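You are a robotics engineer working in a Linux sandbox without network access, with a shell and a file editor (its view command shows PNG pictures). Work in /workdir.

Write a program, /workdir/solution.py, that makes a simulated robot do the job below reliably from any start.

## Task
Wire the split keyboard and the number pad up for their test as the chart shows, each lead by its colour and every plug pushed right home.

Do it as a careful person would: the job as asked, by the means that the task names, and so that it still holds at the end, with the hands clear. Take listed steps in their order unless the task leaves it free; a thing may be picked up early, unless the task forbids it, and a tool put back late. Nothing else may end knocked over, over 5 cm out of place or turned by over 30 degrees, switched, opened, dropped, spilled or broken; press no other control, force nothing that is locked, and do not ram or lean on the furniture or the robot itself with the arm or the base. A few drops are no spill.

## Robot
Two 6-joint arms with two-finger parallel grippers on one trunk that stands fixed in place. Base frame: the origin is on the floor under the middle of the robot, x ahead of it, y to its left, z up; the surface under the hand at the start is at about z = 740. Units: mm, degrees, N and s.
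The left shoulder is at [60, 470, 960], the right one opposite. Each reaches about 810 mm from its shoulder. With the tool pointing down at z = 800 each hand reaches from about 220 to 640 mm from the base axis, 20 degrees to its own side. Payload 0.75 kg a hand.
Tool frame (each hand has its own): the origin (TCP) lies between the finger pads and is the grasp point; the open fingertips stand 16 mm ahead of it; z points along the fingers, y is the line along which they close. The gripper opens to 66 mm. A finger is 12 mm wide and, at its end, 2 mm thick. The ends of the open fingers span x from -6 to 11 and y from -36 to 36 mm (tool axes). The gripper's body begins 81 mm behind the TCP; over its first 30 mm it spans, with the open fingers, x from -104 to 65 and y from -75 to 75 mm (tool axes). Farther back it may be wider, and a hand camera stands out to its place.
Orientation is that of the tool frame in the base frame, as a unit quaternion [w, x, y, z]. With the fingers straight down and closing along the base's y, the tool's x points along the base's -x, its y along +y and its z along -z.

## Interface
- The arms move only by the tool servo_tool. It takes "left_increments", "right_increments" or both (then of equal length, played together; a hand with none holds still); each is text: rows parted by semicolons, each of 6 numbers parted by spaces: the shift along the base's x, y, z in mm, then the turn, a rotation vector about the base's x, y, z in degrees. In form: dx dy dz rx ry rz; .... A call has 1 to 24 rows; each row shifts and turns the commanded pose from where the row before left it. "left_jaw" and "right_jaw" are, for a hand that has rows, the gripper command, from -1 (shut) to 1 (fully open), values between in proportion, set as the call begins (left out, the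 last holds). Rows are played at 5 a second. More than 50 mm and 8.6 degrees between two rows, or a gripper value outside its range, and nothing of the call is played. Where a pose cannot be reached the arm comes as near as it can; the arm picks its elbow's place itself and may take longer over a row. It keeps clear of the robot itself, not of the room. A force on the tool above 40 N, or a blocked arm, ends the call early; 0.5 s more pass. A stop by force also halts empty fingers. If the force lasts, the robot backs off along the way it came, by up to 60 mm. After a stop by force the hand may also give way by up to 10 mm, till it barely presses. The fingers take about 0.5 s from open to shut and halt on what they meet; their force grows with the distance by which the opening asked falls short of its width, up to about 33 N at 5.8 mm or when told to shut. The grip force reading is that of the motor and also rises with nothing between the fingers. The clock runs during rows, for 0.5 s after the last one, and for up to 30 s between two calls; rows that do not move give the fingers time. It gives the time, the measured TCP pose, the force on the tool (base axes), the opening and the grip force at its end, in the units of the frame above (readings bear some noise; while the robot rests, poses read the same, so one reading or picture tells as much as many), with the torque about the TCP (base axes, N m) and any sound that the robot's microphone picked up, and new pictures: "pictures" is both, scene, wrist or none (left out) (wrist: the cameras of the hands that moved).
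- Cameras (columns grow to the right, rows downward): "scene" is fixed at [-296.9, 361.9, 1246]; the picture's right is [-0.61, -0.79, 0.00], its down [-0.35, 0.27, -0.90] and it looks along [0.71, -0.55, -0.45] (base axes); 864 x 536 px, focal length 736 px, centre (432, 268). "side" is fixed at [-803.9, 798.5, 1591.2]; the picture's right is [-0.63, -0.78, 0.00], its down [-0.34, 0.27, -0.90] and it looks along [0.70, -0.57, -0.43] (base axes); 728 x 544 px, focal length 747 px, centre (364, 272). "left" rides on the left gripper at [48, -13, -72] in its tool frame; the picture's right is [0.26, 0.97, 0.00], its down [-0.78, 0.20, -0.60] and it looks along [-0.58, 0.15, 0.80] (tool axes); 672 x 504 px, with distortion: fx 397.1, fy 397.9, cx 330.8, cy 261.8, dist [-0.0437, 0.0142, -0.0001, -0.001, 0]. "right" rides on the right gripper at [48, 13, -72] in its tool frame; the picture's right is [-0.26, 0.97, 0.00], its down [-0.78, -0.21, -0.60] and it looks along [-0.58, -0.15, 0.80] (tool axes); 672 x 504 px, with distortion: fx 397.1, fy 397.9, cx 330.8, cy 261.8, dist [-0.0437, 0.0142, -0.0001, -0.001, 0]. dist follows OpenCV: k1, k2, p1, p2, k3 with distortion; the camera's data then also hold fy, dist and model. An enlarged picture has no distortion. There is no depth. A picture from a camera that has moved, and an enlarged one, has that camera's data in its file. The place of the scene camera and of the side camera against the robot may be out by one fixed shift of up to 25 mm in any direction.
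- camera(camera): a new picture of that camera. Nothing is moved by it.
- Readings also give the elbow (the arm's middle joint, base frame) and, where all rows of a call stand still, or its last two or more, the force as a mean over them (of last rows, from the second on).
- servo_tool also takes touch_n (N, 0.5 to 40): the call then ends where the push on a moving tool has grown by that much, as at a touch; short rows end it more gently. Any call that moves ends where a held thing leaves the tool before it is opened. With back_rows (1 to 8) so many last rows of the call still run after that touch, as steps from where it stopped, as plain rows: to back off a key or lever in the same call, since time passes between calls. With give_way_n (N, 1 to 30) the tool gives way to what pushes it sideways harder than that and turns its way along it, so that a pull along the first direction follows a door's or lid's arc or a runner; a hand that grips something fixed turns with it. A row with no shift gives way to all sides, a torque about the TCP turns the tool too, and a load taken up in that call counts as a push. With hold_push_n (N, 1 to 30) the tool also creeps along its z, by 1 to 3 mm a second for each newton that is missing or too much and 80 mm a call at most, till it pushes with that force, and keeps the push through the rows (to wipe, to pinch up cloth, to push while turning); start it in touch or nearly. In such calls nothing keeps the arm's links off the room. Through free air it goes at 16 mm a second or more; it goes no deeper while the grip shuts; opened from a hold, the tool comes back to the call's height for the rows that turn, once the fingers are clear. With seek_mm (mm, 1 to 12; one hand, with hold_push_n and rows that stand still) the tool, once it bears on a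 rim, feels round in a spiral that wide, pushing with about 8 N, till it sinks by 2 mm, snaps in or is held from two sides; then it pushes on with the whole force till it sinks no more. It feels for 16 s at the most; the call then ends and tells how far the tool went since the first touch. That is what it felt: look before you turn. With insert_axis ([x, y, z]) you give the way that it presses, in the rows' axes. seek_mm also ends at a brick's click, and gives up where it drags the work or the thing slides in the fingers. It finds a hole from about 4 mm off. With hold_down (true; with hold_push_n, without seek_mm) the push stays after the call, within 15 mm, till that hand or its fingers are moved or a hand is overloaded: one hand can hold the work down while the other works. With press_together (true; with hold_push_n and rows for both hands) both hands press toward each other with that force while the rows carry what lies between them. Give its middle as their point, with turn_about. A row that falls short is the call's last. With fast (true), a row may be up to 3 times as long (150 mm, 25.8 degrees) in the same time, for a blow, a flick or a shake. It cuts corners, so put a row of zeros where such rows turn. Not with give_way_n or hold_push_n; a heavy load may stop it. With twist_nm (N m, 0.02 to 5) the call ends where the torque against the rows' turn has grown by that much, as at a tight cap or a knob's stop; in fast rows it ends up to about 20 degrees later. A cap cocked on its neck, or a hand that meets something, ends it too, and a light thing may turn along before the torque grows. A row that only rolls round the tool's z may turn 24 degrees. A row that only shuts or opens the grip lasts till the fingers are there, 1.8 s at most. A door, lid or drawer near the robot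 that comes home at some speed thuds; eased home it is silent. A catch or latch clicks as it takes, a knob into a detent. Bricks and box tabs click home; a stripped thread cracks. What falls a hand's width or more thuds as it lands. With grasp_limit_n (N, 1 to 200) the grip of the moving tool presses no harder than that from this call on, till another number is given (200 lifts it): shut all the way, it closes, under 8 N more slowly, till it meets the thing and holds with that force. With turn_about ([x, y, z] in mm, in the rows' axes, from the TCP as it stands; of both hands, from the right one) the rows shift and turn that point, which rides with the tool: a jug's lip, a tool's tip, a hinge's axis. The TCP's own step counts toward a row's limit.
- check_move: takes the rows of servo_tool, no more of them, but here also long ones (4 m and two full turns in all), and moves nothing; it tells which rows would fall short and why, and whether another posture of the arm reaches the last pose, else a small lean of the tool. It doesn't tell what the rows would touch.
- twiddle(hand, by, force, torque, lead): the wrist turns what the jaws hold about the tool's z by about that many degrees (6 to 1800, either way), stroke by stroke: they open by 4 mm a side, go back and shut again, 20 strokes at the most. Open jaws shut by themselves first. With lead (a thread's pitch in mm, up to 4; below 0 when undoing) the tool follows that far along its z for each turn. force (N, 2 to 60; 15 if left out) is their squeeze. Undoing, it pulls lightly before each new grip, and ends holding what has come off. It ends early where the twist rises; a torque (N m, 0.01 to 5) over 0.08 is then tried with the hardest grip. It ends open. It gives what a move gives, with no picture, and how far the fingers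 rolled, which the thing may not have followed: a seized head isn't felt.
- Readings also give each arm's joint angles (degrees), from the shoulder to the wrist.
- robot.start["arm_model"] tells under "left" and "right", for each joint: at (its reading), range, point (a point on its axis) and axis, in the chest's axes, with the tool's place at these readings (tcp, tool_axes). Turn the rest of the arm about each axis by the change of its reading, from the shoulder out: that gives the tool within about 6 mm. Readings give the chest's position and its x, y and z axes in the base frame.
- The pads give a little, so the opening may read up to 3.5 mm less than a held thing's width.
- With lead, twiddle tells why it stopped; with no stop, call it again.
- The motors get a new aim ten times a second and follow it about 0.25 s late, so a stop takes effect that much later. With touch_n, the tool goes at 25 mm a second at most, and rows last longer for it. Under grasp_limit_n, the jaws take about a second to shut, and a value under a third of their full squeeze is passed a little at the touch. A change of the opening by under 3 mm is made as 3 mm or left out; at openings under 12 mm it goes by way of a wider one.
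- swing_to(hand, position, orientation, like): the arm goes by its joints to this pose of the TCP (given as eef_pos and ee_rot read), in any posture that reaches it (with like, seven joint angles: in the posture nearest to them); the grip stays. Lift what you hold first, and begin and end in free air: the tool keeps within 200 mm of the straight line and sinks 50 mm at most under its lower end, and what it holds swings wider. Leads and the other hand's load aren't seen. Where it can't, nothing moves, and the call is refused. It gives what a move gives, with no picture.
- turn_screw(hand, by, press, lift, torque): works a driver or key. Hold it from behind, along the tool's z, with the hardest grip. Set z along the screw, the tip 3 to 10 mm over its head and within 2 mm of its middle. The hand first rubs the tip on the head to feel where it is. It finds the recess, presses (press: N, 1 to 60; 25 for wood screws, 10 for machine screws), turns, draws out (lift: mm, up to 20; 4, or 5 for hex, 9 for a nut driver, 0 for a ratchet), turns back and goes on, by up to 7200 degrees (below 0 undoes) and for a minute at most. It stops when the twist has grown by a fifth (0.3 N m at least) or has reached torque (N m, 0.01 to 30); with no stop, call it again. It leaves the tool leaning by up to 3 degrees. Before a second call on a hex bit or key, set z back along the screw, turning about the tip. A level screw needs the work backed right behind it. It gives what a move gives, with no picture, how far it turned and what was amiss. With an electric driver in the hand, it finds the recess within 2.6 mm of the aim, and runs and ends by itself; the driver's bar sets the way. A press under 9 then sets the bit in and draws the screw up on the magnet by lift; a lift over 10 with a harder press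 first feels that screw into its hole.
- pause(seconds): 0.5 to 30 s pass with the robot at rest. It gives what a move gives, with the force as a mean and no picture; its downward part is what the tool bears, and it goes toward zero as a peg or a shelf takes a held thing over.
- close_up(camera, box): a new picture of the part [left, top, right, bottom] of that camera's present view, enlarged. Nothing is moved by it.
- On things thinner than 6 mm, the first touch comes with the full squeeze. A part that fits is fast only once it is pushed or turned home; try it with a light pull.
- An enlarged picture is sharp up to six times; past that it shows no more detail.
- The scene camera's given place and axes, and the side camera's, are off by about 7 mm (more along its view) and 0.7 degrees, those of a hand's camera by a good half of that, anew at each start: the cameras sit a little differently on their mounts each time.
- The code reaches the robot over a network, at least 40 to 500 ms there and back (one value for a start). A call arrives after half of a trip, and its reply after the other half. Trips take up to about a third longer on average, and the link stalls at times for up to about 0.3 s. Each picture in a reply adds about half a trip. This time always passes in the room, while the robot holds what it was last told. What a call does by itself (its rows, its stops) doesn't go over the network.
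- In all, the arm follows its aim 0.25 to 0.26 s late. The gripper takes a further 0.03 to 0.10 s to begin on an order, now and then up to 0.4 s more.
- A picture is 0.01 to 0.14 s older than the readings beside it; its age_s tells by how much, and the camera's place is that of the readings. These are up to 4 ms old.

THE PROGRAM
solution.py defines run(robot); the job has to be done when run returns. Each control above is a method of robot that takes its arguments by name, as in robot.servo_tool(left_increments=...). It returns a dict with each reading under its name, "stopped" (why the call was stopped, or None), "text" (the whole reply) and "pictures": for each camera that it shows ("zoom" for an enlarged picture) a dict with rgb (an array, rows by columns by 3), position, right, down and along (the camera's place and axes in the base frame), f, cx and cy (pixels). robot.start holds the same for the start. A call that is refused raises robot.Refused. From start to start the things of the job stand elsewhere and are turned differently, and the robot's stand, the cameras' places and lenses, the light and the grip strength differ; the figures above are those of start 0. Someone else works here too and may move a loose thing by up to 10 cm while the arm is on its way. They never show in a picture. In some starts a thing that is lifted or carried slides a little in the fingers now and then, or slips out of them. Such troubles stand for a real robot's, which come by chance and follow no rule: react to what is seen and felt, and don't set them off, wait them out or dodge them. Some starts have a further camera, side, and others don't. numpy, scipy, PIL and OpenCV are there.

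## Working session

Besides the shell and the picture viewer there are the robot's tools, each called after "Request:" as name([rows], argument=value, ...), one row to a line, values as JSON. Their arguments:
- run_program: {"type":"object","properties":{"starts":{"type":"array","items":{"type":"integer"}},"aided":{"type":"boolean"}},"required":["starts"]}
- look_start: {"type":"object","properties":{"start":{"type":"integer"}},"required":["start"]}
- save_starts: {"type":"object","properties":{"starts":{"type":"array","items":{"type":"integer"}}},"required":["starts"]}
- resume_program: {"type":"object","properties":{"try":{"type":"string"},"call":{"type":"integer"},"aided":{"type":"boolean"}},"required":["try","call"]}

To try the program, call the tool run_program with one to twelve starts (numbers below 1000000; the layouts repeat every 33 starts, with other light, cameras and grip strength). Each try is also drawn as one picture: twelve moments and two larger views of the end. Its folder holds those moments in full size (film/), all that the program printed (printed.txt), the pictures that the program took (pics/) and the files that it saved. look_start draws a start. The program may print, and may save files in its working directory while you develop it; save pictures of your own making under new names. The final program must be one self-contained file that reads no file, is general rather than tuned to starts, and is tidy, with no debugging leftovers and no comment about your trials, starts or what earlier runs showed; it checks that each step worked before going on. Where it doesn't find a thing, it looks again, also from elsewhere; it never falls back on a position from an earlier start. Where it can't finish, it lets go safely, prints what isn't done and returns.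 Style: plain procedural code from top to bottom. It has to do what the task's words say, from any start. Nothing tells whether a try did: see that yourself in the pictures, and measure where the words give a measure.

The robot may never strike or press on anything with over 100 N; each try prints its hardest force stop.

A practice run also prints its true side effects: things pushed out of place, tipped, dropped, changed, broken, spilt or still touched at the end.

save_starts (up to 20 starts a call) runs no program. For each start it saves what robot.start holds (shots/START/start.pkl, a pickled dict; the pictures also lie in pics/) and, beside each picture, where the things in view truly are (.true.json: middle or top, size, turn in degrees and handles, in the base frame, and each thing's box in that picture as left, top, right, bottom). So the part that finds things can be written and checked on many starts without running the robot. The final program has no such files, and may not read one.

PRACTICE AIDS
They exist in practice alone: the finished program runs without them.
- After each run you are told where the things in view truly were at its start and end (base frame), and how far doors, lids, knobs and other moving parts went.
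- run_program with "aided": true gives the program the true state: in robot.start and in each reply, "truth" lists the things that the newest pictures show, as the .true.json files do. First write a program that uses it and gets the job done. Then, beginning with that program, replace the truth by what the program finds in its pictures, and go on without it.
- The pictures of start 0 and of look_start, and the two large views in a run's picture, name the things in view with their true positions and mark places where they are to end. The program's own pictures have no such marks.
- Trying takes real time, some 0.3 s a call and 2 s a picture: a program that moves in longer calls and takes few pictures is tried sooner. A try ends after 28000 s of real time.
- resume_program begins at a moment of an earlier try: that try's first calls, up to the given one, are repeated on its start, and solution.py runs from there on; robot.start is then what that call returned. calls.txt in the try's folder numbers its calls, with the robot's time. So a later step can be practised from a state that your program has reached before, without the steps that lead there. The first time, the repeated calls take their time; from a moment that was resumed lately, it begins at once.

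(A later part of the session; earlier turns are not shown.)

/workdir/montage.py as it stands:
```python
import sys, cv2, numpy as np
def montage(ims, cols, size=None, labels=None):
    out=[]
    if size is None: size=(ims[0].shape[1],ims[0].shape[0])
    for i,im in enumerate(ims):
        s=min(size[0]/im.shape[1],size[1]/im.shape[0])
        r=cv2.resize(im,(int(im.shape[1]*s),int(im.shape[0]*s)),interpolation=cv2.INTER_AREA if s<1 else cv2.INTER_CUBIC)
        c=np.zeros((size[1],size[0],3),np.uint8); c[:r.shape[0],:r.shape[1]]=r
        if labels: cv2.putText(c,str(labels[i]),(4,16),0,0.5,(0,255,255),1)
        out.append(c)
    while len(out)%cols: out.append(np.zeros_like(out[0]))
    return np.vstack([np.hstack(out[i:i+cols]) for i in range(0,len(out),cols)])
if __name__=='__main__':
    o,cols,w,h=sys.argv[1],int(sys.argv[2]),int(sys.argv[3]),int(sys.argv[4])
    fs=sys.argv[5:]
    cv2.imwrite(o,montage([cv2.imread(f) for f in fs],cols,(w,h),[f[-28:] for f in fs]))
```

View /workdir/tmp/m.png

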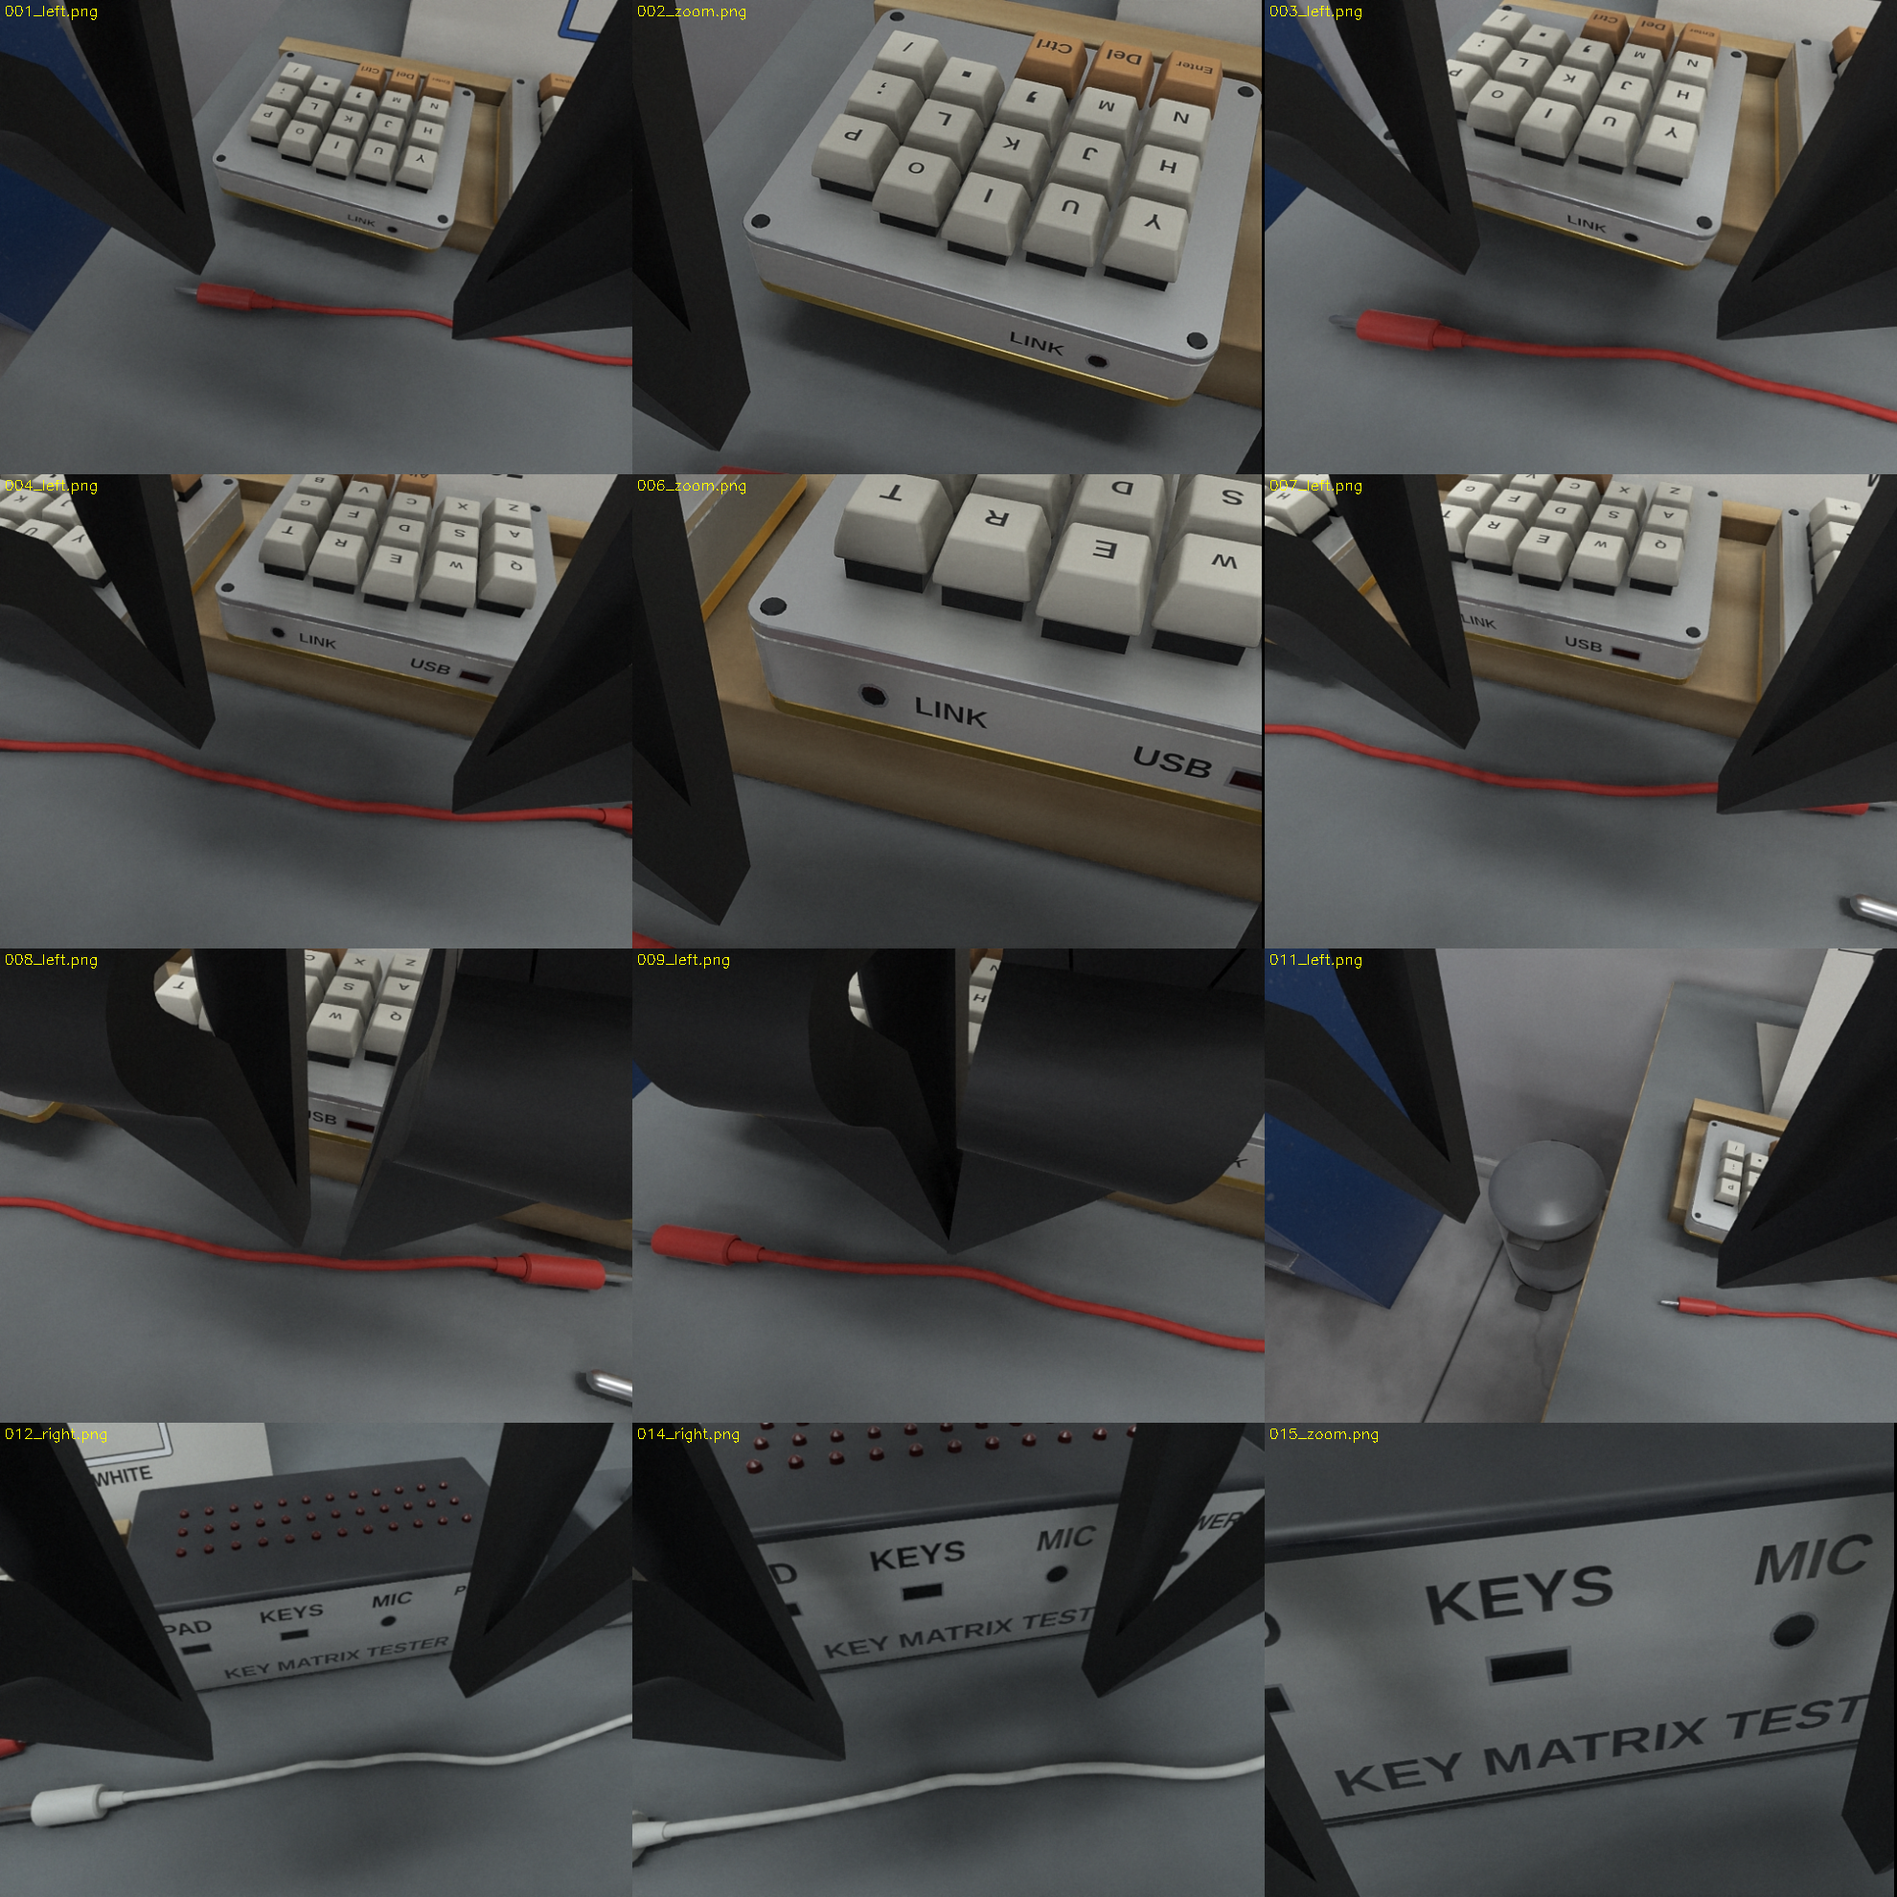

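```bash
cd /workdir; mkdir -p dev; cat > dev/kin.py <<'EOF'
import numpy as np
from scipy.spatial.transform import Rotation as Rot
J6=[0,1,3,4,5,6]
def rv(v): return Rot.from_rotvec(v).as_matrix()
def logr(R): return Rot.from_matrix(R).as_rotvec()
def T_(R,p):
    T=np.eye(4); T[:3,:3]=R; T[:3,3]=p; return T
def pose(r,h):
    q=r[h+'_ee_rot']
    return T_(Rot.from_quat([q[1],q[2],q[3],q[0]]).as_matrix(),r[h+'_eef_pos'])
def arm(start,h):
    m=start['arm_model'][h]
    ax=np.array(m['axis'])[J6]; ax/=np.linalg.norm(ax,axis=1)[:,None]
    c=np.array(start['chest position'])
    return dict(at=np.radians(m['at'])[J6],axis=ax,point=np.array(m['point'])[J6]+c,T=T_(Rot.from_matrix(np.array(m['tool_axes']).T).as_matrix(),np.array(m['tcp'])+c),range=np.radians(m['range'])[J6])
def fk(a,q):
    T=np.eye(4); ax=[];pt=[]
    for i in range(6):
        ax.append(T[:3,:3]@a['axis'][i]); pt.append(T[:3,:3]@a['point'][i]+T[:3,3])
        R=rv(a['axis'][i]*(q[i]-a['at'][i]))
        T=T@T_(R,a['point'][i]-R@a['point'][i])
    T=T@a['T']
    ax=np.array(ax);pt=np.array(pt)
    return T,np.vstack([np.cross(ax,T[:3,3]-pt).T,ax.T])
def dpose(T1,T0): return np.r_[T1[:3,3]-T0[:3,3],logr(T1[:3,:3]@T0[:3,:3].T)]
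def ik(a,T,q):
    q=np.array(q,float)
    W=np.array([1,1,1,200,200,200.])
    for _ in range(60):
        T0,J=fk(a,q); e=dpose(T,T0)*W; J=J*W[:,None]
        d=np.linalg.solve(J.T@J+np.eye(6)*(1+np.linalg.norm(e)*10),J.T@e)
        q=np.clip(q+d,a['range'][:,0],a['range'][:,1])
        if np.linalg.norm(e)<1e-3: break
    return q,np.linalg.norm(e)
def joints(r,h): return np.radians(r[h+'_joint angles'])[J6]
EOF
python3 - <<'EOF'
import sys,pickle,re; sys.path.insert(0,'dev')
from kin import *
np.set_printoptions(precision=2,suppress=True,linewidth=200)
L=pickle.load(open('runs/003_start0/log.pkl','rb')); S=pickle.load(open('shots/0/start.pkl','rb'))
L=[r for r in L if 'time' in r]
cm=[(l.split()[1],np.array([float(x) for x in re.search(r'\[(.*?)\]',l).group(1).split()])) for l in open('runs/003_start0/printed.txt') if l.startswith('go')]
for r,(h,p) in zip(L,cm):
    a=arm(S,h); q=joints(r,h); T,J=fk(a,q); Tm=pose(r,h)
    qm,_=ik(a,Tm,q); qc,e=ik(a,T_(np.diag([-1.,1,-1]),p),q)
    J=J.copy(); J[:3]/=1000
    tau=J.T@np.r_[r[h+'_mean force'],r[h+'_ft_torque']]
    print(h,'fkerr',dpose(Tm,T)[:3],'dq',np.degrees(qm-qc),'tau',tau)
EOF
```

```text
left fkerr [0.4  0.3  0.02] dq [ 0.07 -0.17  0.68 -0.   -0.19  0.18] tau [ 0.02  0.21 -2.89  0.01 -2.07  0.08]
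left fkerr [-0.2  -0.18 -0.12] dq [ 0.21 -1.55  1.99  0.11 -0.68  0.15] tau [0.29 0.71 3.   0.11 1.99 0.1 ]
left fkerr [ 0.02 -0.25  0.38] dq [-0.03 -2.29  4.2   0.08 -1.99 -0.28] tau [ 0.11  1.39  3.5   0.06  2.8  -0.07]Traceback (most recent call last):
  File "<stdin>", line 11, in <module>
KeyError: 'left_mean force'
```

```bash
cd /workdir; python3 - <<'EOF'
import sys,pickle,re; sys.path.insert(0,'dev')
from kin import *
np.set_printoptions(precision=2,suppress=True,linewidth=200)
L=pickle.load(open('runs/003_start0/log.pkl','rb')); S=pickle.load(open('shots/0/start.pkl','rb'))
L=[r for r in L if 'time' in r]
print(L[3]['text'])
cm=[(l.split()[1],np.array([float(x) for x in re.search(r'\[(.*?)\]',l).group(1).split()])) for l in open('runs/003_start0/printed.txt') if l.startswith('go')]
for r,(h,p) in list(zip(L,cm))[7:]:
    a=arm(S,h); q=joints(r,h); T,J=fk(a,q); Tm=pose(r,h)
    qm,_=ik(a,Tm,q); qc,e=ik(a,T_(np.diag([-1.,1,-1]),p),q)
    J=J.copy(); J[:3]/=1000
    tau=J.T@np.r_[r[h+'_mean force'],r[h+'_ft_torque']]
    print(h,'q',np.degrees(qm),'dq',np.degrees(qm-qc),'tau',tau)
EOF
```

```text
time: 7.6
left_eef_pos: [427.4, -8.2, 800.4]
left_ee_rot: [0.001, 0.004, 1.0, -0.001]
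left_force: [-8.3, 10.1, 0.9]
left_ft_torque: [-0.09, 0.0, -0.12]
left_width: 65.9
left_grasp_force: 0.1
left_joint angles: [52.5, 70.8, 0.0, 19.6, 0.0, 89.5, 52.0]
left_elbow: [243.8, 230.1, 1002.0]
left hand out of reach, approached as far as the arm can: row 2 (row 2: joint 2 at its end (1 is at the shoulder); short by 13.0 mm and 0.0 degrees)
right_eef_pos: [367.4, -353.4, 1061.7]
right_ee_rot: [-0.008, 0.002, 1.0, -0.003]
right_force: [0.7, -0.4, 0.5]
right_ft_torque: [-0.01, -0.03, 0.02]
right_width: 65.9
right_grasp_force: 0.0
right_joint angles: [20.7, -5.1, 0.0, 95.6, 0.1, 90.5, 20.9]
right_elbow: [90.0, -459.1, 1264.0]
left joints allow a turn about the tool's z of: [220.0, -120.0]
chest position: [-0.1, -0.0, 959.8]
chest axes: [[1.0, 0.0, 0.0], [0.0, 1.0, 0.0], [0.0, 0.0, 1.0]]
right q [ 31.65  18.52 106.7    0.02  54.15  31.59] dq [-0.04 -0.74  0.6  -0.01 -0.53 -0.03] tau [-0.16 -0.67 -0.15 -0.06  0.24 -0.03]
right q [ 29.83  28.15 102.86  -0.1   49.09  30.08] dq [ 0.26 -0.69  1.39 -0.13 -0.64  0.58] tau [0.02 0.42 2.4  0.16 1.45 0.13]
right q [  4.54  21.65 115.83   0.55  42.88   4.21] dq [-0.09  0.24  0.74  0.54 -0.66 -0.38] tau [ 0.05  0.52 -2.21  0.02 -1.43  0.05]
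right q [  4.61  21.64 115.76   0.41  43.19   4.39] dq [-0.02  0.23  0.67  0.4  -0.35 -0.2 ] tau [ 0.23  0.63 -1.42  0.12 -1.15  0.02]
right q [  4.61  21.62 115.74   0.42  43.35   4.38] dq [-0.17  0.21  0.66  0.41 -0.2  -0.36] tau [-0.08  0.72 -0.65 -0.15 -0.71 -0.1 ]
right q [  4.63  21.61 115.73   0.42  43.37   4.39] dq [-0.31  0.18  0.68  0.41 -0.2  -0.5 ] tau [-0.19  0.86 -0.41 -0.09 -0.6  -0.01]
right q [  4.63  21.56 115.8    0.41  43.24   4.4 ] dq [-0.46  0.12  0.77  0.4  -0.33 -0.64] tau [-0.07  0.58  0.07 -0.13 -0.17 -0.07]
right q [  4.87  21.53 115.82   0.41  43.25   4.52] dq [-0.38  0.08  0.81  0.4  -0.34 -0.67] tau [-0.15  0.73 -0.   -0.21 -0.26 -0.13]
right q [  4.95  21.53 115.8    0.41  43.27   4.6 ] dq [-0.45  0.06  0.82  0.4  -0.33 -0.75] tau [-0.14  0.57 -0.54 -0.2  -0.49 -0.14]
right q [  5.13  21.58 115.71   0.41  43.31   4.78] dq [-0.43  0.1   0.74  0.41 -0.29 -0.72] tau [-0.15  0.8   0.28 -0.16 -0.16 -0.09]
right q [  5.13  21.58 115.68   0.41  43.34   4.78] dq [-0.27  0.11  0.69  0.41 -0.26 -0.57] tau [-0.1   0.74 -0.08 -0.11 -0.31 -0.04]
right q [  5.14  21.56 115.68   0.41  43.35   4.79] dq [-0.1   0.11  0.67  0.41 -0.23 -0.4 ] tau [-0.09  0.58 -0.33 -0.06 -0.43 -0.04]
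right q [  5.15  21.51 115.74   0.4   43.23   4.81] dq [ 0.05  0.07  0.71  0.39 -0.35 -0.24] tau [ 0.25  0.75 -0.01  0.05 -0.31 -0.01]
right q [  5.13  21.49 115.74   0.4   43.24   4.79] dq [ 0.19  0.07  0.69  0.39 -0.32 -0.1 ] tau [ 0.36  0.43 -0.92  0.17 -0.74  0.03]
right q [  4.91  21.47 115.8    0.4   43.22   4.58] dq [ 0.13  0.05  0.73  0.39 -0.34 -0.16] tau [ 0.18  0.44 -0.79  0.13 -0.67  0.07]
right q [  4.74  21.45 115.79   0.4   43.24   4.41] dq [ 0.11  0.05  0.7   0.39 -0.31 -0.17] tau [ 0.13  0.23 -0.67  0.1  -0.39  0.04]
right q [  4.6   21.46 115.79   0.55  43.12   4.16] dq [ 0.12  0.06  0.68  0.54 -0.42 -0.27] tau [ 0.27  0.08 -1.35  0.14 -0.8   0.05]
right q [  4.4   21.44 115.81   0.55  43.11   3.96] dq [ 0.08  0.06  0.68  0.54 -0.42 -0.32] tau [ 0.23  0.28 -0.55  0.11 -0.47  0.04]
right q [  4.35  21.48 115.75   0.56  43.25   3.9 ] dq [ 0.03  0.23  0.64  0.55 -0.44 -0.38] tau [ 0.35  0.5  -0.97  0.19 -0.82  0.05]
right q [  4.35  21.41 115.76   0.58  43.53   3.89] dq [ 0.03  0.3   0.68  0.57 -0.33 -0.39] tau [ 0.09  0.72 -0.52  0.03 -0.63  0.03]
right q [  4.32  21.38 115.79   0.59  43.65   3.85] dq [-0.    0.41  0.74  0.58 -0.38 -0.43] tau [ 0.25  0.92 -0.58  0.12 -0.75  0.04]
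right q [  4.31  21.3  115.77   0.6   43.86   3.83] dq [-0.02  0.47  0.75  0.59 -0.33 -0.45] tau [ 0.21  1.35 -0.23  0.08 -0.64  0.01]
right q [  4.34  21.18 115.77   0.59  43.86   3.87] dq [ 0.02  0.49  0.78  0.58 -0.5  -0.41] tau [ 0.22  1.04 -0.66  0.1  -0.81  0.04]
right q [  4.3   21.15 115.67   0.6   44.11   3.83] dq [-0.02  0.6   0.71  0.59 -0.42 -0.45] tau [ 0.27  1.05 -0.45  0.12 -0.72  0.02]
right q [  4.27  20.87 115.65   0.59  44.42   3.8 ] dq [-0.05  0.45  0.71  0.59 -0.28 -0.47] tau [ 0.12  1.09 -0.44  0.04 -0.73  0.04]
right q [  4.31  20.68 115.71   0.59  44.54   3.84] dq [-0.01  0.4   0.81  0.59 -0.32 -0.44] tau [ 0.08  1.28 -0.27  0.08 -0.66  0.04]
right q [  4.31  20.62 115.75   0.58  44.44   3.96] dq [-0.01  0.21  0.82  0.58 -0.25 -0.31] tau [ 0.2   0.94 -0.34  0.09 -0.46  0.04]
right q [  4.28  20.66 115.68   0.57  44.36   3.94] dq [-0.05  0.11  0.72  0.56 -0.17 -0.34] tau [ 0.15  0.76 -0.33  0.09 -0.44  0.03]
right q [  4.28  20.6  115.75   0.55  44.12   3.96] dq [-0.04 -0.09  0.76  0.54 -0.24 -0.32] tau [0.09 0.62 0.37 0.07 0.1  0.04]
right q [  4.3   20.61 115.78   0.53  43.86   3.99] dq [-0.03 -0.22  0.76  0.52 -0.33 -0.29] tau [ 0.21  0.29 -0.22  0.13 -0.2   0.06]
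right q [  4.29  20.64 115.68   0.53  43.92   3.98] dq [-0.03 -0.32  0.63  0.52 -0.1  -0.29] tau [ 0.09 -0.01  0.1   0.09  0.13  0.04]
right q [  4.28  20.64 115.71   0.5   43.67   3.99] dq [-0.05 -0.46  0.63  0.5  -0.19 -0.29] tau [ 0.09 -0.16  0.    0.05  0.11  0.04]
right q [  4.26  20.63 115.73   0.48  43.43   3.99] dq [-0.06 -0.62  0.63  0.47 -0.27 -0.29] tau [ 0.05 -0.65 -0.65  0.05 -0.14  0.03]
right q [  4.26  20.63 115.76   0.47  43.29   4.  ] dq [-0.06 -0.75  0.63  0.46 -0.24 -0.28] tau [ 0.01 -0.79 -0.23  0.01  0.2   0.02]
right q [  4.31  20.8  115.73   0.48  43.26   4.03] dq [-0.01 -0.72  0.58  0.47 -0.11 -0.25] tau [ 0.   -0.54  0.29 -0.01  0.43  0.  ]
right q [  4.31  20.92 115.81   0.47  42.95   4.04] dq [-0.01 -0.75  0.63  0.46 -0.25 -0.24] tau [ 0.04 -0.74  0.16  0.01  0.41  0.  ]
```

```bash
cd /workdir; cat > dev/lib.py <<'EOF'
import numpy as np, time, pickle, cv2
from kin import *
np.set_printoptions(precision=2,suppress=True,linewidth=200)
DOWN=np.diag([-1.,1,-1])
def hand(p,yaw=0,tilt=0,roll=0):
    return T_(rv([0,0,np.radians(yaw)])@rv([np.radians(roll),0,0])@rv([0,-np.radians(tilt),0])@DOWN,p)
class B:
    def __init__(s,robot,start0=None):
        s.robot=robot; s.r=robot.start; s.log=[('start',robot.start)]
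        S=start0 or robot.start
        s.arm={h:arm(S,h) for h in ('left','right')}
        s.cmd={h:pose(robot.start,h) for h in ('left','right')}
        s.truth={}
        s.note(robot.start)
    def note(s,r):
        for t in r.get('truth') or []:
            s.truth[(t['name'],)+tuple(t['centre'])]=t
    def play(s,h,Ts,still=0,jaw=None,tag='',**kw):
        rows=[];T0=s.cmd[h]
        for T in Ts:
            d=dpose(T,T0); d[3:]=np.degrees(d[3:]); rows.append(' '.join('%.4f'%v for v in d)); T0=T
        rows+=['0 0 0 0 0 0']*still
        a={h+'_increments':';'.join(rows)}
        if jaw is not None: a[h+'_jaw']=jaw
        t=time.time()
        r=s.robot.servo_tool(**a,**kw); s.cmd[h]=T0; s.r=r; s.note(r)
        r['cmd']=T0; r['hand']=h
        e=dpose(pose(r,h),T0); e[3:]=np.degrees(e[3:])
        extra=[l for l in r['text'].split('\n') if not l.startswith(('time','left_','right_','chest','left joints','right joints'))]
        print(tag,h,T0[:3,3],'err',e,'F',r.get(h+'_mean force',r[h+'_force']),'w',r[h+'_width'],r['stopped'] or '','t',r['time'],'real %.1f'%(time.time()-t),*extra,flush=True)
        s.log.append((tag,r))
        return r
    def go(s,h,T,step=40,still=0,**kw):
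        T0=s.cmd[h]; d=dpose(T,T0)
        n=int(max(1,np.ceil(np.linalg.norm(d[:3])/step),np.ceil(np.degrees(np.linalg.norm(d[3:]))/8)))
        Ts=[T_(rv(d[3:]*k/n)@T0[:3,:3],T0[:3,3]+d[:3]*k/n) for k in range(1,n+1)]
        while len(Ts)+still>24:
            s.play(h,Ts[:20]); Ts=Ts[20:]
        return s.play(h,Ts,still=still,**kw)
    def look(s,h,tag=''):
        r=s.robot.camera(camera=h); s.note(r); r['hand']=h; s.log.append((tag,r)); return r['pictures'][h]
    def zoom(s,h,c,z,tag=''):
        w,hh=672/z,504/z
        x=min(max(c[0]-w/2,0),672-w); y=min(max(c[1]-hh/2,0),504-hh)
        r=s.robot.close_up(camera=h,box=[int(x),int(y),int(x+w),int(y+hh)]); s.note(r); r['hand']=h; s.log.append((tag,r)); return r['pictures']['zoom']
    def save(s): pickle.dump(s.log,open('log.pkl','wb'))
def camT(p): 
    return T_(Rot.from_matrix(np.array([p['right'],p['down'],p['along']]).T).as_matrix(),p['position'])
def Kof(p): return np.array([[p['f'],0,p['cx']],[0,p.get('fy',p['f']),p['cy']],[0,0,1.]])
def proj(p,X,C=None):
    C=camT(p) if C is None else C
    Xc=(np.atleast_2d(X)-C[:3,3])@C[:3,:3]
    return cv2.projectPoints(Xc.astype(float),np.zeros(3),np.zeros(3),Kof(p),np.array(p.get('dist',np.zeros(5)),float))[0][:,0]
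def camera_in_tool(S,h): return np.linalg.inv(pose(S,h))@camT(S['pictures'][h])
EOF
cat > solution.py <<'EOF'
import sys; sys.path.insert(0,'/workdir/dev')
from lib import *
def run(robot):
    b=B(robot)
    try: main(b)
    finally: b.save()
def main(b):
    S=b.robot.start
    kb=[t for t in b.truth.values() if t['name']=='left keyboard half'][0]['centre']
    def view(h,X,dist,yaw,tilt,px,tag,z=2):
        # put X at pixel px at distance dist
        CT=camera_in_tool(S,h); R=hand([0,0,0],yaw,tilt)[:3,:3]
        ray=np.array([(px[0]-331)/397,(px[1]-262)/397,1]); ray*=dist/np.linalg.norm(ray)
        T=T_(R,np.array(X)-R@(CT[:3,:3]@ray+CT[:3,3]))
        q,e=ik(b.arm[h],T,joints(b.r,h))
        if e>0.1: print('unreachable',tag,T[:3,3]); return
        b.go(h,T,still=2,pictures='wrist',tag=tag)
        if z: b.zoom(h,px,z,tag)
    x=kb[0]-52; y=kb[1]
    for name,X in (('rh',[x-15,y+143,780]),('lh',[x,y,780])):
        view('left',X,170,0,0,(331,330),name)
        view('left',X,170,0,35,(331,130),name)
        view('left',X,170,-30,25,(331,130),name)
    view('left',[x,y-131,780],170,-35,35,(331,130),'pad')
    b.go('left',hand([300,250,950]))
    view('right',[x,y-131,780],170,0,35,(331,130),'pad')
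    view('right',[x,y-131,780],170,25,10,(331,330),'pad')
    for name,X,d in (('tester',[x,y-290,775],230),('mic',[x,y-440,775],170),('psu',[x,y-520,775],170)):
        view('right',X,d,0,0,(331,330),name)
        view('right',X,d,0,40,(331,130),name)
        view('right',X,d,25,35,(331,130),name)
        view('right',X,d,-25,35,(331,130),name)
EOF
```

```text
(no output)
```

Request:
run_program(starts=[0,19,26], aided=true)

```text
start 0: the program ran to its end; ended at 51 s after 43 calls; force stops 0; side effects: none; picture: runs/004_start0/film.png
truly, at the start (base frame, mm): red test lead middle [428.0, 57.0, 743.0]; red small jack plug middle [404.0, 209.0, 745.0], turned 9.0 degrees; red small jack plug middle [453.0, -95.0, 745.0], turned -171.0 degrees; blue test lead middle [278.0, -84.0, 742.0]; blue narrow usb plug middle [271.0, 155.0, 744.0], turned 7.0 degrees; yellow test lead middle [315.0, 58.0, 743.0]; yellow narrow usb plug middle [278.0, 219.0, 744.0], turned 15.0 degrees; yellow wide usb plug middle [351.0, -105.0, 745.0], turned -167.0 degrees; white test lead middle [411.0, -300.0, 743.0]; white large jack plug middle [416.0, -133.0, 747.0], turned -2.0 degrees; white large jack plug middle [407.0, -467.0, 747.0], turned 178.0 degrees; black test lead middle [295.0, -406.0, 743.0]; black power plug middle [298.0, -230.0, 746.0], turned -1.0 degrees; black power plug middle [294.0, -583.0, 746.0], turned 179.0 degrees; left keyboard half middle [522.0, 25.0, 786.0], turned 90.0 degrees; number pad middle [517.0, -106.0, 786.0], turned 88.0 degrees
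truly, at the end (base frame, mm): red test lead middle [428.0, 57.0, 743.0]; red small jack plug middle [404.0, 209.0, 745.0], turned 9.0 degrees; red small jack plug middle [453.0, -95.0, 745.0], turned -171.0 degrees; blue test lead middle [278.0, -84.0, 742.0]; yellow test lead middle [315.0, 58.0, 743.0]; yellow narrow usb plug middle [278.0, 219.0, 744.0], turned 15.0 degrees; yellow wide usb plug middle [351.0, -105.0, 745.0], turned -167.0 degrees; white test lead middle [411.0, -300.0, 743.0]; white large jack plug middle [416.0, -133.0, 747.0], turned -2.0 degrees; white large jack plug middle [407.0, -467.0, 747.0], turned 178.0 degrees; black test lead middle [295.0, -406.0, 743.0]; black power plug middle [298.0, -230.0, 746.0], turned -1.0 degrees; black power plug middle [294.0, -583.0, 746.0], turned 179.0 degrees; right keyboard half middle [501.0, 168.0, 785.0], turned 88.0 degrees; left keyboard half middle [522.0, 25.0, 786.0], turned 90.0 degrees; number pad middle [517.0, -106.0, 786.0], turned 88.0 degrees
left [300. 250. 950.] err [ 1.7  -0.9   5.4  -0.57 -0.46  0.11] F [4.4, -5.3, 0.2] w 65.9  t 18.5 real 2.2
pad right [ 416.05 -106.2   850.53] err [-3.45 -5.6  -4.43 -0.61  0.09  0.41] F [-3.83, -6.11, 2.28] w 65.9  t 21.4 real 3.7
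pad right [ 391.97 -122.94  811.54] err [-5.07 -3.26 -1.84  0.22  0.05  0.19] F [-5.63, -5.51, 1.62] w 65.9  t 23.7 real 3.1
tester right [ 356.77 -236.4   860.99] err [-2.27 -0.9  -4.09 -0.46  0.11  0.57] F [5.95, 4.53, -2.74] w 65.9  t 25.9 real 2.7
tester right [ 359.54 -260.51  872.51] err [ 0.86 -1.59 -0.61 -0.48 -0.24  0.31] F [4.19, 3.89, -2.56] w 65.9  t 28.2 real 2.7
tester right [ 376.07 -303.85  881.77] err [-2.87  0.15 -2.87  0.15  0.72  0.16] F [4.51, 3.16, -3.01] w 65.9  t 30.5 real 2.8
tester right [ 379.87 -218.02  881.77] err [-1.47 -3.78  0.03 -1.06 -0.26  0.48] F [-3.19, -5.52, 0.57] w 65.9  t 33.3 real 3.2
mic right [ 398.78 -397.38  819.59] err [-5.58  0.68  1.41  0.34 -0.23  0.11] F [-5.77, -1.18, 1.48] w 65.9  t 35.8 real 3.1
mic right [ 410.11 -415.2   840.56] err [-3.11  1.9  -4.66  0.15  7.23 -0.07] F [7.3, 1.3, -1.8] w 65.9  t 38.0 real 2.8 right hand out of reach, approached as far as the arm can: row 6 (row 6: the arm can't take that pose from this posture; short by 4.0 mm and 5.0 degrees)
mic right [ 421.19 -437.98  845.53] err [-14.59  22.48 -11.03  -1.02   2.89 -18.86] F [2.4, 0.9, -2.1] w 65.9  t 39.5 real 2.1 right hand out of reach, approached as far as the arm can: row 2 (row 2: the arm can't take that pose from this posture; short by 6.0 mm and 5.0 degrees)
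mic right [ 421.02 -392.38  845.53] err [-13.92  18.38  -7.93   0.2    2.13 -19.08] F [-4.47, -3.68, 2.01] w 65.9  t 42.2 real 3.2
psu right [ 398.78 -477.38  819.59] err [-14.78  21.98  -7.39 -10.71   2.42 -16.13] F [-6.31, -0.27, 1.68] w 65.9  t 44.8 real 2.9
psu right [ 410.11 -495.2   840.56] err [-12.01  22.7   -9.16   1.68   2.63 -18.74] F [5.67, 1.79, -3.47] w 65.9  t 47.4 real 3.2
psu right [ 421.19 -517.98  845.53] err [-20.19  32.68 -13.83  -0.6    1.8  -27.82] F [-0.4, 2.6, -3.9] w 65.9  t 49.5 real 2.5 right hand out of reach, approached as far as the arm can: row 4 (row 4: joint 4, 6 at its end (1 is at the shoulder); short by 7.0 mm and 6.0 degrees)
psu right [ 421.02 -472.38  845.53] err [-18.92 -12.92 -13.13   0.19   1.77  22.17] F [1.8, 1.6, -4.7] w 65.9  t 50.6 real 1.7 right hand out of reach, approached as far as the arm can: row 1 (row 1: the arm can't take that pose from this posture; short by 6.0 mm and 7.0 degrees)

start 19: the program ran to its end; ended at 44 s after 41 calls; force stops 0; side effects: none; picture: runs/004_start19/film.png
truly, at the start (base frame, mm): red test lead middle [439.0, 130.0, 743.0]; red small jack plug middle [441.0, 284.0, 745.0], turned -1.0 degrees; red small jack plug middle [438.0, -24.0, 745.0], turned 180.0 degrees; blue test lead middle [292.0, 52.0, 742.0]; blue narrow usb plug middle [280.0, 292.0, 744.0], turned 3.0 degrees; blue wide usb plug middle [303.0, -189.0, 745.0], turned -177.0 degrees; yellow test lead middle [375.0, 132.0, 743.0]; yellow narrow usb plug middle [387.0, 297.0, 744.0], turned -4.0 degrees; yellow wide usb plug middle [362.0, -34.0, 745.0], turned 176.0 degrees; white test lead middle [438.0, -275.0, 743.0]; white large jack plug middle [441.0, -108.0, 747.0], turned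 -1.0 degrees; white large jack plug middle [438.0, -442.0, 747.0], turned 180.0 degrees; black test lead middle [303.0, -387.0, 743.0]; black power plug middle [349.0, -217.0, 746.0], turned -15.0 degrees; black power plug middle [257.0, -558.0, 746.0], turned 165.0 degrees; left keyboard half middle [522.0, 75.0, 786.0], turned 90.0 degrees
truly, at the end (base frame, mm): red test lead middle [439.0, 130.0, 743.0]; red small jack plug middle [441.0, 284.0, 745.0], turned -1.0 degrees; red small jack plug middle [438.0, -24.0, 745.0], turned 180.0 degrees; blue test lead middle [292.0, 52.0, 742.0]; blue narrow usb plug middle [280.0, 292.0, 744.0], turned 3.0 degrees; blue wide usb plug middle [303.0, -189.0, 745.0], turned -177.0 degrees; yellow test lead middle [375.0, 132.0, 743.0]; yellow narrow usb plug middle [387.0, 297.0, 744.0], turned -4.0 degrees; yellow wide usb plug middle [362.0, -34.0, 745.0], turned 176.0 degrees; white test lead middle [438.0, -275.0, 743.0]; white large jack plug middle [441.0, -108.0, 747.0], turned -1.0 degrees; white large jack plug middle [438.0, -442.0, 747.0], turned 180.0 degrees; black test lead middle [303.0, -387.0, 743.0]; black power plug middle [349.0, -217.0, 746.0], turned -15.0 degrees; black power plug middle [257.0, -558.0, 746.0], turned 165.0 degrees; right keyboard half middle [506.0, 211.0, 786.0], turned 91.0 degrees
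-0.34 -0.34 -0.69] F [5.1, -5.4, 0.8] w 66.0  t 17.9 real 1.9
pad right [415.92 -54.96 850.85] err [-0.92 -7.14 -2.05 -0.47  0.09  0.33] F [-3.63, -7.59, 1.75] w 66.0  t 20.4 real 3.0
pad right [391.43 -71.73 811.92] err [-5.93 -3.67 -1.52  0.23  0.52  0.32] F [-6.39, -7.49, 1.35] w 66.0  t 22.7 real 2.9
tester right [ 356.9  -184.99  861.38] err [-3.4  -0.31 -5.88 -0.46  0.34  0.34] F [5.87, 6.04, -2.41] w 66.0  t 24.8 real 3.1
tester right [ 359.41 -209.23  872.85] err [ 0.09 -2.27 -2.95 -0.59  0.12  0.27] F [4.19, 5.31, -3.19] w 66.0  t 27.1 real 2.9
tester right [ 375.45 -252.72  882.12] err [-2.55  0.82 -2.32  0.14  0.58  0.28] F [4.67, 4.92, -3.08] w 66.0  t 29.2 real 2.9
tester right [ 380.33 -166.81  882.12] err [-0.63 -5.49  0.48 -0.68 -0.38  0.35] F [-3.12, -6.37, 1.22] w 66.0  t 31.9 real 3.3
mic right [ 398.87 -346.05  819.95] err [-5.77  1.65  1.55  0.46 -0.11  0.  ] F [-6.17, -2.3, 1.52] w 66.0  t 34.4 real 3.3
mic right [ 409.96 -363.96  840.87] err [-1.26 -1.24 -0.67  0.17  0.74  0.55] F [5.98, 1.95, -3.53] w 66.0  t 36.9 real 3.4
mic right [ 420.55 -386.91  845.85] err [-12.25  11.61  -6.45  -0.07  -1.1  -10.28] F [0.0, 3.0, -5.3] w 66.0  t 38.6 real 2.3 right hand out of reach, approached as far as the arm can: row 3 (row 3: joint 4, 6 at its end (1 is at the shoulder); short by 6.0 mm and 5.0 degrees)
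mic right [ 421.43 -341.21  845.85] err [-13.33 -35.19  -6.75  -0.44  -0.86  39.14] F [-1.0, 0.1, -3.5] w 66.0  t 39.7 real 1.7 right hand out of reach, approached as far as the arm can: row 1 (row 1: the arm can't take that pose from this posture; short by 6.0 mm and 6.0 degrees)
unreachable psu [ 398.87 -426.05  819.95]
psu right [ 409.96 -443.96  840.87] err [-0.66 67.56 -0.57 -0.88  3.66 14.85] F [2.0, 1.8, -3.5] w 66.0  t 40.9 real 2.0 right hand out of reach, approached as far as the arm can: row 1 (row 1: joint 4, 6 at its end (1 is at the shoulder); short by 23.0 mm and 6.0 degrees)
psu right [ 420.55 -466.91  845.85] err [-11.05  90.91  -5.25   0.23  -1.29 -10.31] F [3.4, 2.2, -4.3] w 66.0  t 42.0 real 1.7 right hand out of reach, approached as far as the arm can: row 1 (row 1: joint 4, 6 at its end (1 is at the shoulder); short by 7.0 mm and 6.0 degrees)
psu right [ 421.43 -421.21  845.85] err [-12.73  43.81  -6.05  -0.32  -1.    39.06] F [0.3, 0.9, -4.7] w 66.0  t 43.4 real 2.0 right hand out of reach, approached as far as the arm can: row 1 (row 1: the arm can't take that pose from this posture; short by 5.0 mm and 6.0 degrees)

start 26: the program ran to its end; ended at 51 s after 41 calls; force stops 0; side effects: none; picture: runs/004_start26/film.png
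truly, at the start (base frame, mm): red test lead middle [383.0, 111.0, 743.0]; red small jack plug middle [422.0, 260.0, 745.0], turned -15.0 degrees; red small jack plug middle [345.0, -38.0, 745.0], turned 166.0 degrees; blue test lead middle [324.0, -86.0, 742.0]; blue narrow usb plug middle [381.0, 147.0, 744.0], turned -22.0 degrees; blue wide usb plug middle [288.0, -325.0, 745.0], turned 172.0 degrees; yellow test lead middle [330.0, 64.0, 743.0]; yellow narrow usb plug middle [355.0, 227.0, 744.0], turned -12.0 degrees; yellow wide usb plug middle [304.0, -100.0, 745.0], turned 171.0 degrees; white test lead middle [393.0, -307.0, 743.0]; white large jack plug middle [376.0, -140.0, 747.0], turned 6.0 degrees; white large jack plug middle [413.0, -472.0, 747.0], turned -174.0 degrees; black test lead middle [387.0, -415.0, 744.0]; black power plug middle [426.0, -242.0, 746.0], turned -13.0 degrees; black power plug middle [347.0, -587.0, 746.0], turned 167.0 degrees; left keyboard half middle [522.0, 75.0, 786.0], turned 90.0 degrees
truly, at the end (base frame, mm): red test lead middle [383.0, 111.0, 743.0]; red small jack plug middle [422.0, 260.0, 745.0], turned -15.0 degrees; red small jack plug middle [345.0, -38.0, 745.0], turned 166.0 degrees; blue test lead middle [324.0, -86.0, 742.0]; blue narrow usb plug middle [381.0, 147.0, 744.0], turned -22.0 degrees; blue wide usb plug middle [288.0, -325.0, 745.0], turned 172.0 degrees; yellow test lead middle [330.0, 64.0, 743.0]; yellow narrow usb plug middle [355.0, 227.0, 744.0], turned -12.0 degrees; yellow wide usb plug middle [304.0, -100.0, 745.0], turned 171.0 degrees; white test lead middle [393.0, -307.0, 743.0]; white large jack plug middle [376.0, -140.0, 747.0], turned 6.0 degrees; white large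 jack plug middle [413.0, -472.0, 747.0], turned -174.0 degrees; black test lead middle [387.0, -415.0, 744.0]; black power plug middle [426.0, -242.0, 746.0], turned -13.0 degrees; black power plug middle [347.0, -587.0, 746.0], turned 167.0 degrees; right keyboard half middle [510.0, 222.0, 786.0], turned 90.0 degrees
  -0.34 -0.11 -0.57] F [5.4, -4.0, -0.8] w 66.0  t 20.4 real 1.9
pad right [415.99 -55.73 850.48] err [-3.39 -5.27 -1.68 -0.61 -0.17  0.41] F [-4.36, -6.6, 1.44] w 66.0  t 23.1 real 3.8
pad right [391.76 -72.47 811.44] err [-5.26 -3.03  0.16  0.23  0.06  0.08] F [-6.37, -7.0, 1.33] w 66.0  t 25.7 real 3.3
tester right [ 356.72 -185.83  860.84] err [-2.42 -0.57 -3.54 -0.57 -0.23  0.69] F [5.51, 5.45, -2.43] w 66.0  t 28.1 real 3.0
tester right [ 359.44 -210.    872.39] err [ 1.46 -4.1  -1.39 -0.54 -0.24 -0.2 ] F [4.8, 4.94, -3.71] w 66.0  t 31.0 real 3.5
tester right [ 375.77 -253.43  881.66] err [-2.37  1.23 -1.06  0.1  -0.06  0.47] F [4.6, 4.95, -2.64] w 66.0  t 33.4 real 2.7
tester right [ 379.99 -167.51  881.66] err [-0.29 -5.79 -0.16 -1.01 -0.53  0.51] F [-2.83, -6.3, 0.89] w 66.0  t 36.4 real 3.2
mic right [ 398.77 -346.86  819.49] err [-4.17 -0.74  3.01  0.46 -0.46  0.  ] F [-5.66, -1.75, 0.76] w 66.0  t 39.2 real 3.3
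mic right [ 410.05 -364.73  840.5 ] err [-0.75 -2.57  0.8   0.18 -0.13  0.19] F [5.64, 1.77, -3.37] w 66.0  t 42.2 real 3.4
mic right [ 420.93 -387.58  845.48] err [-11.53  11.28  -5.18   0.32  -1.5  -10.43] F [-1.0, 1.6, -6.1] w 66.0  t 44.1 real 2.5 right hand out of reach, approached as far as the arm can: row 3 (row 3: joint 4, 6 at its end (1 is at the shoulder); short by 5.0 mm and 5.0 degrees)
mic right [ 421.16 -341.93  845.48] err [-11.06 -36.37  -4.88  -0.44  -1.35  38.81] F [0.6, 1.7, -5.1] w 66.0  t 45.7 real 1.9 right hand out of reach, approached as far as the arm can: row 1 (row 1: the arm can't take that pose from this posture; short by 6.0 mm and 6.0 degrees)
unreachable psu [ 398.77 -426.86  819.49]
psu right [ 410.05 -444.73  840.5 ] err [ 0.35 67.33  0.7  -0.91  3.33 14.58] F [-0.5, 2.2, -5.5] w 66.0  t 47.2 real 1.9 right hand out of reach, approached as far as the arm can: row 1 (row 1: joint 4, 6 at its end (1 is at the shoulder); short by 24.0 mm and 6.0 degrees)
psu right [ 420.93 -467.58  845.48] err [-10.23  90.58  -3.78   0.23  -1.78 -10.35] F [2.7, 2.8, -5.7] w 66.0  t 48.6 real 1.8 right hand out of reach, approached as far as the arm can: row 1 (row 1: joint 4, 6 at its end (1 is at the shoulder); short by 7.0 mm and 6.0 degrees)
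psu right [ 421.16 -421.93  845.48] err [-10.56  44.43  -3.78  -0.03  -1.7   38.84] F [0.6, 0.6, -4.7] w 66.0  t 50.0 real 1.7 right hand out of reach, approached as far as the arm can: row 1 (row 1: the arm can't take that pose from this posture; short by 7.0 mm and 6.0 degrees)
```

```bash
cd /workdir; ls -la --time-style=full-iso runs/*/printed.txt runs/*/solution.py
```

```text
-rw-r--r-- 1 agent agent 11070 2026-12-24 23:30:23.466724406 +0000 runs/003_start0/printed.txt
-rw-r--r-- 1 agent agent  2608 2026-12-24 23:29:13.452946428 +0000 runs/003_start0/solution.py
-rw-r--r-- 1 agent agent  3340 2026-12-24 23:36:29.112143736 +0000 runs/004_start0/printed.txt
-rw-r--r-- 1 agent agent  1461 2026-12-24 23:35:07.719564849 +0000 runs/004_start0/solution.py
-rw-r--r-- 1 agent agent  3383 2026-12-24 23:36:20.728143382 +0000 runs/004_start19/printed.txt
-rw-r--r-- 1 agent agent  1461 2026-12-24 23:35:06.388346987 +0000 runs/004_start19/solution.py
-rw-r--r-- 1 agent agent  3386 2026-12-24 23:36:25.144143569 +0000 runs/004_start26/printed.txt
-rw-r--r-- 1 agent agent  1461 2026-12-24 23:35:04.595300915 +0000 runs/004_start26/solution.py
```

```bash
cd /workdir; cat > dev/show.py <<'EOF'
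import sys,pickle; sys.path.insert(0,'/workdir'); 
from montage import montage
import cv2
def pics(run):
    out=[]
    for i,(tag,r) in enumerate(pickle.load(open(f'/workdir/runs/{run}/log.pkl','rb'))):
        for c,p in (r.get('pictures') or {}).items(): out.append((i,tag,c,p))
    return out
if __name__=='__main__':
    P=pics(sys.argv[1]); cols=int(sys.argv[2]); w=int(sys.argv[3]); sel=eval('lambda i,tag,c:'+sys.argv[4])
    P=[x for x in P if sel(*x[:3])]
    cv2.imwrite('/workdir/tmp/m.png',montage([(p['rgb'][::-1,::-1,::-1] if c not in('scene','side') and 'scene' not in t else p['rgb'][:,:,::-1]) for i,t,c,p in P],cols,(w,w*3//4),[f'{i} {t} {c}' for i,t,c,p in P]))
EOF
python3 dev/show.py 004_start26 4 490 "c=='zoom'"
```

```text
(no output)
```

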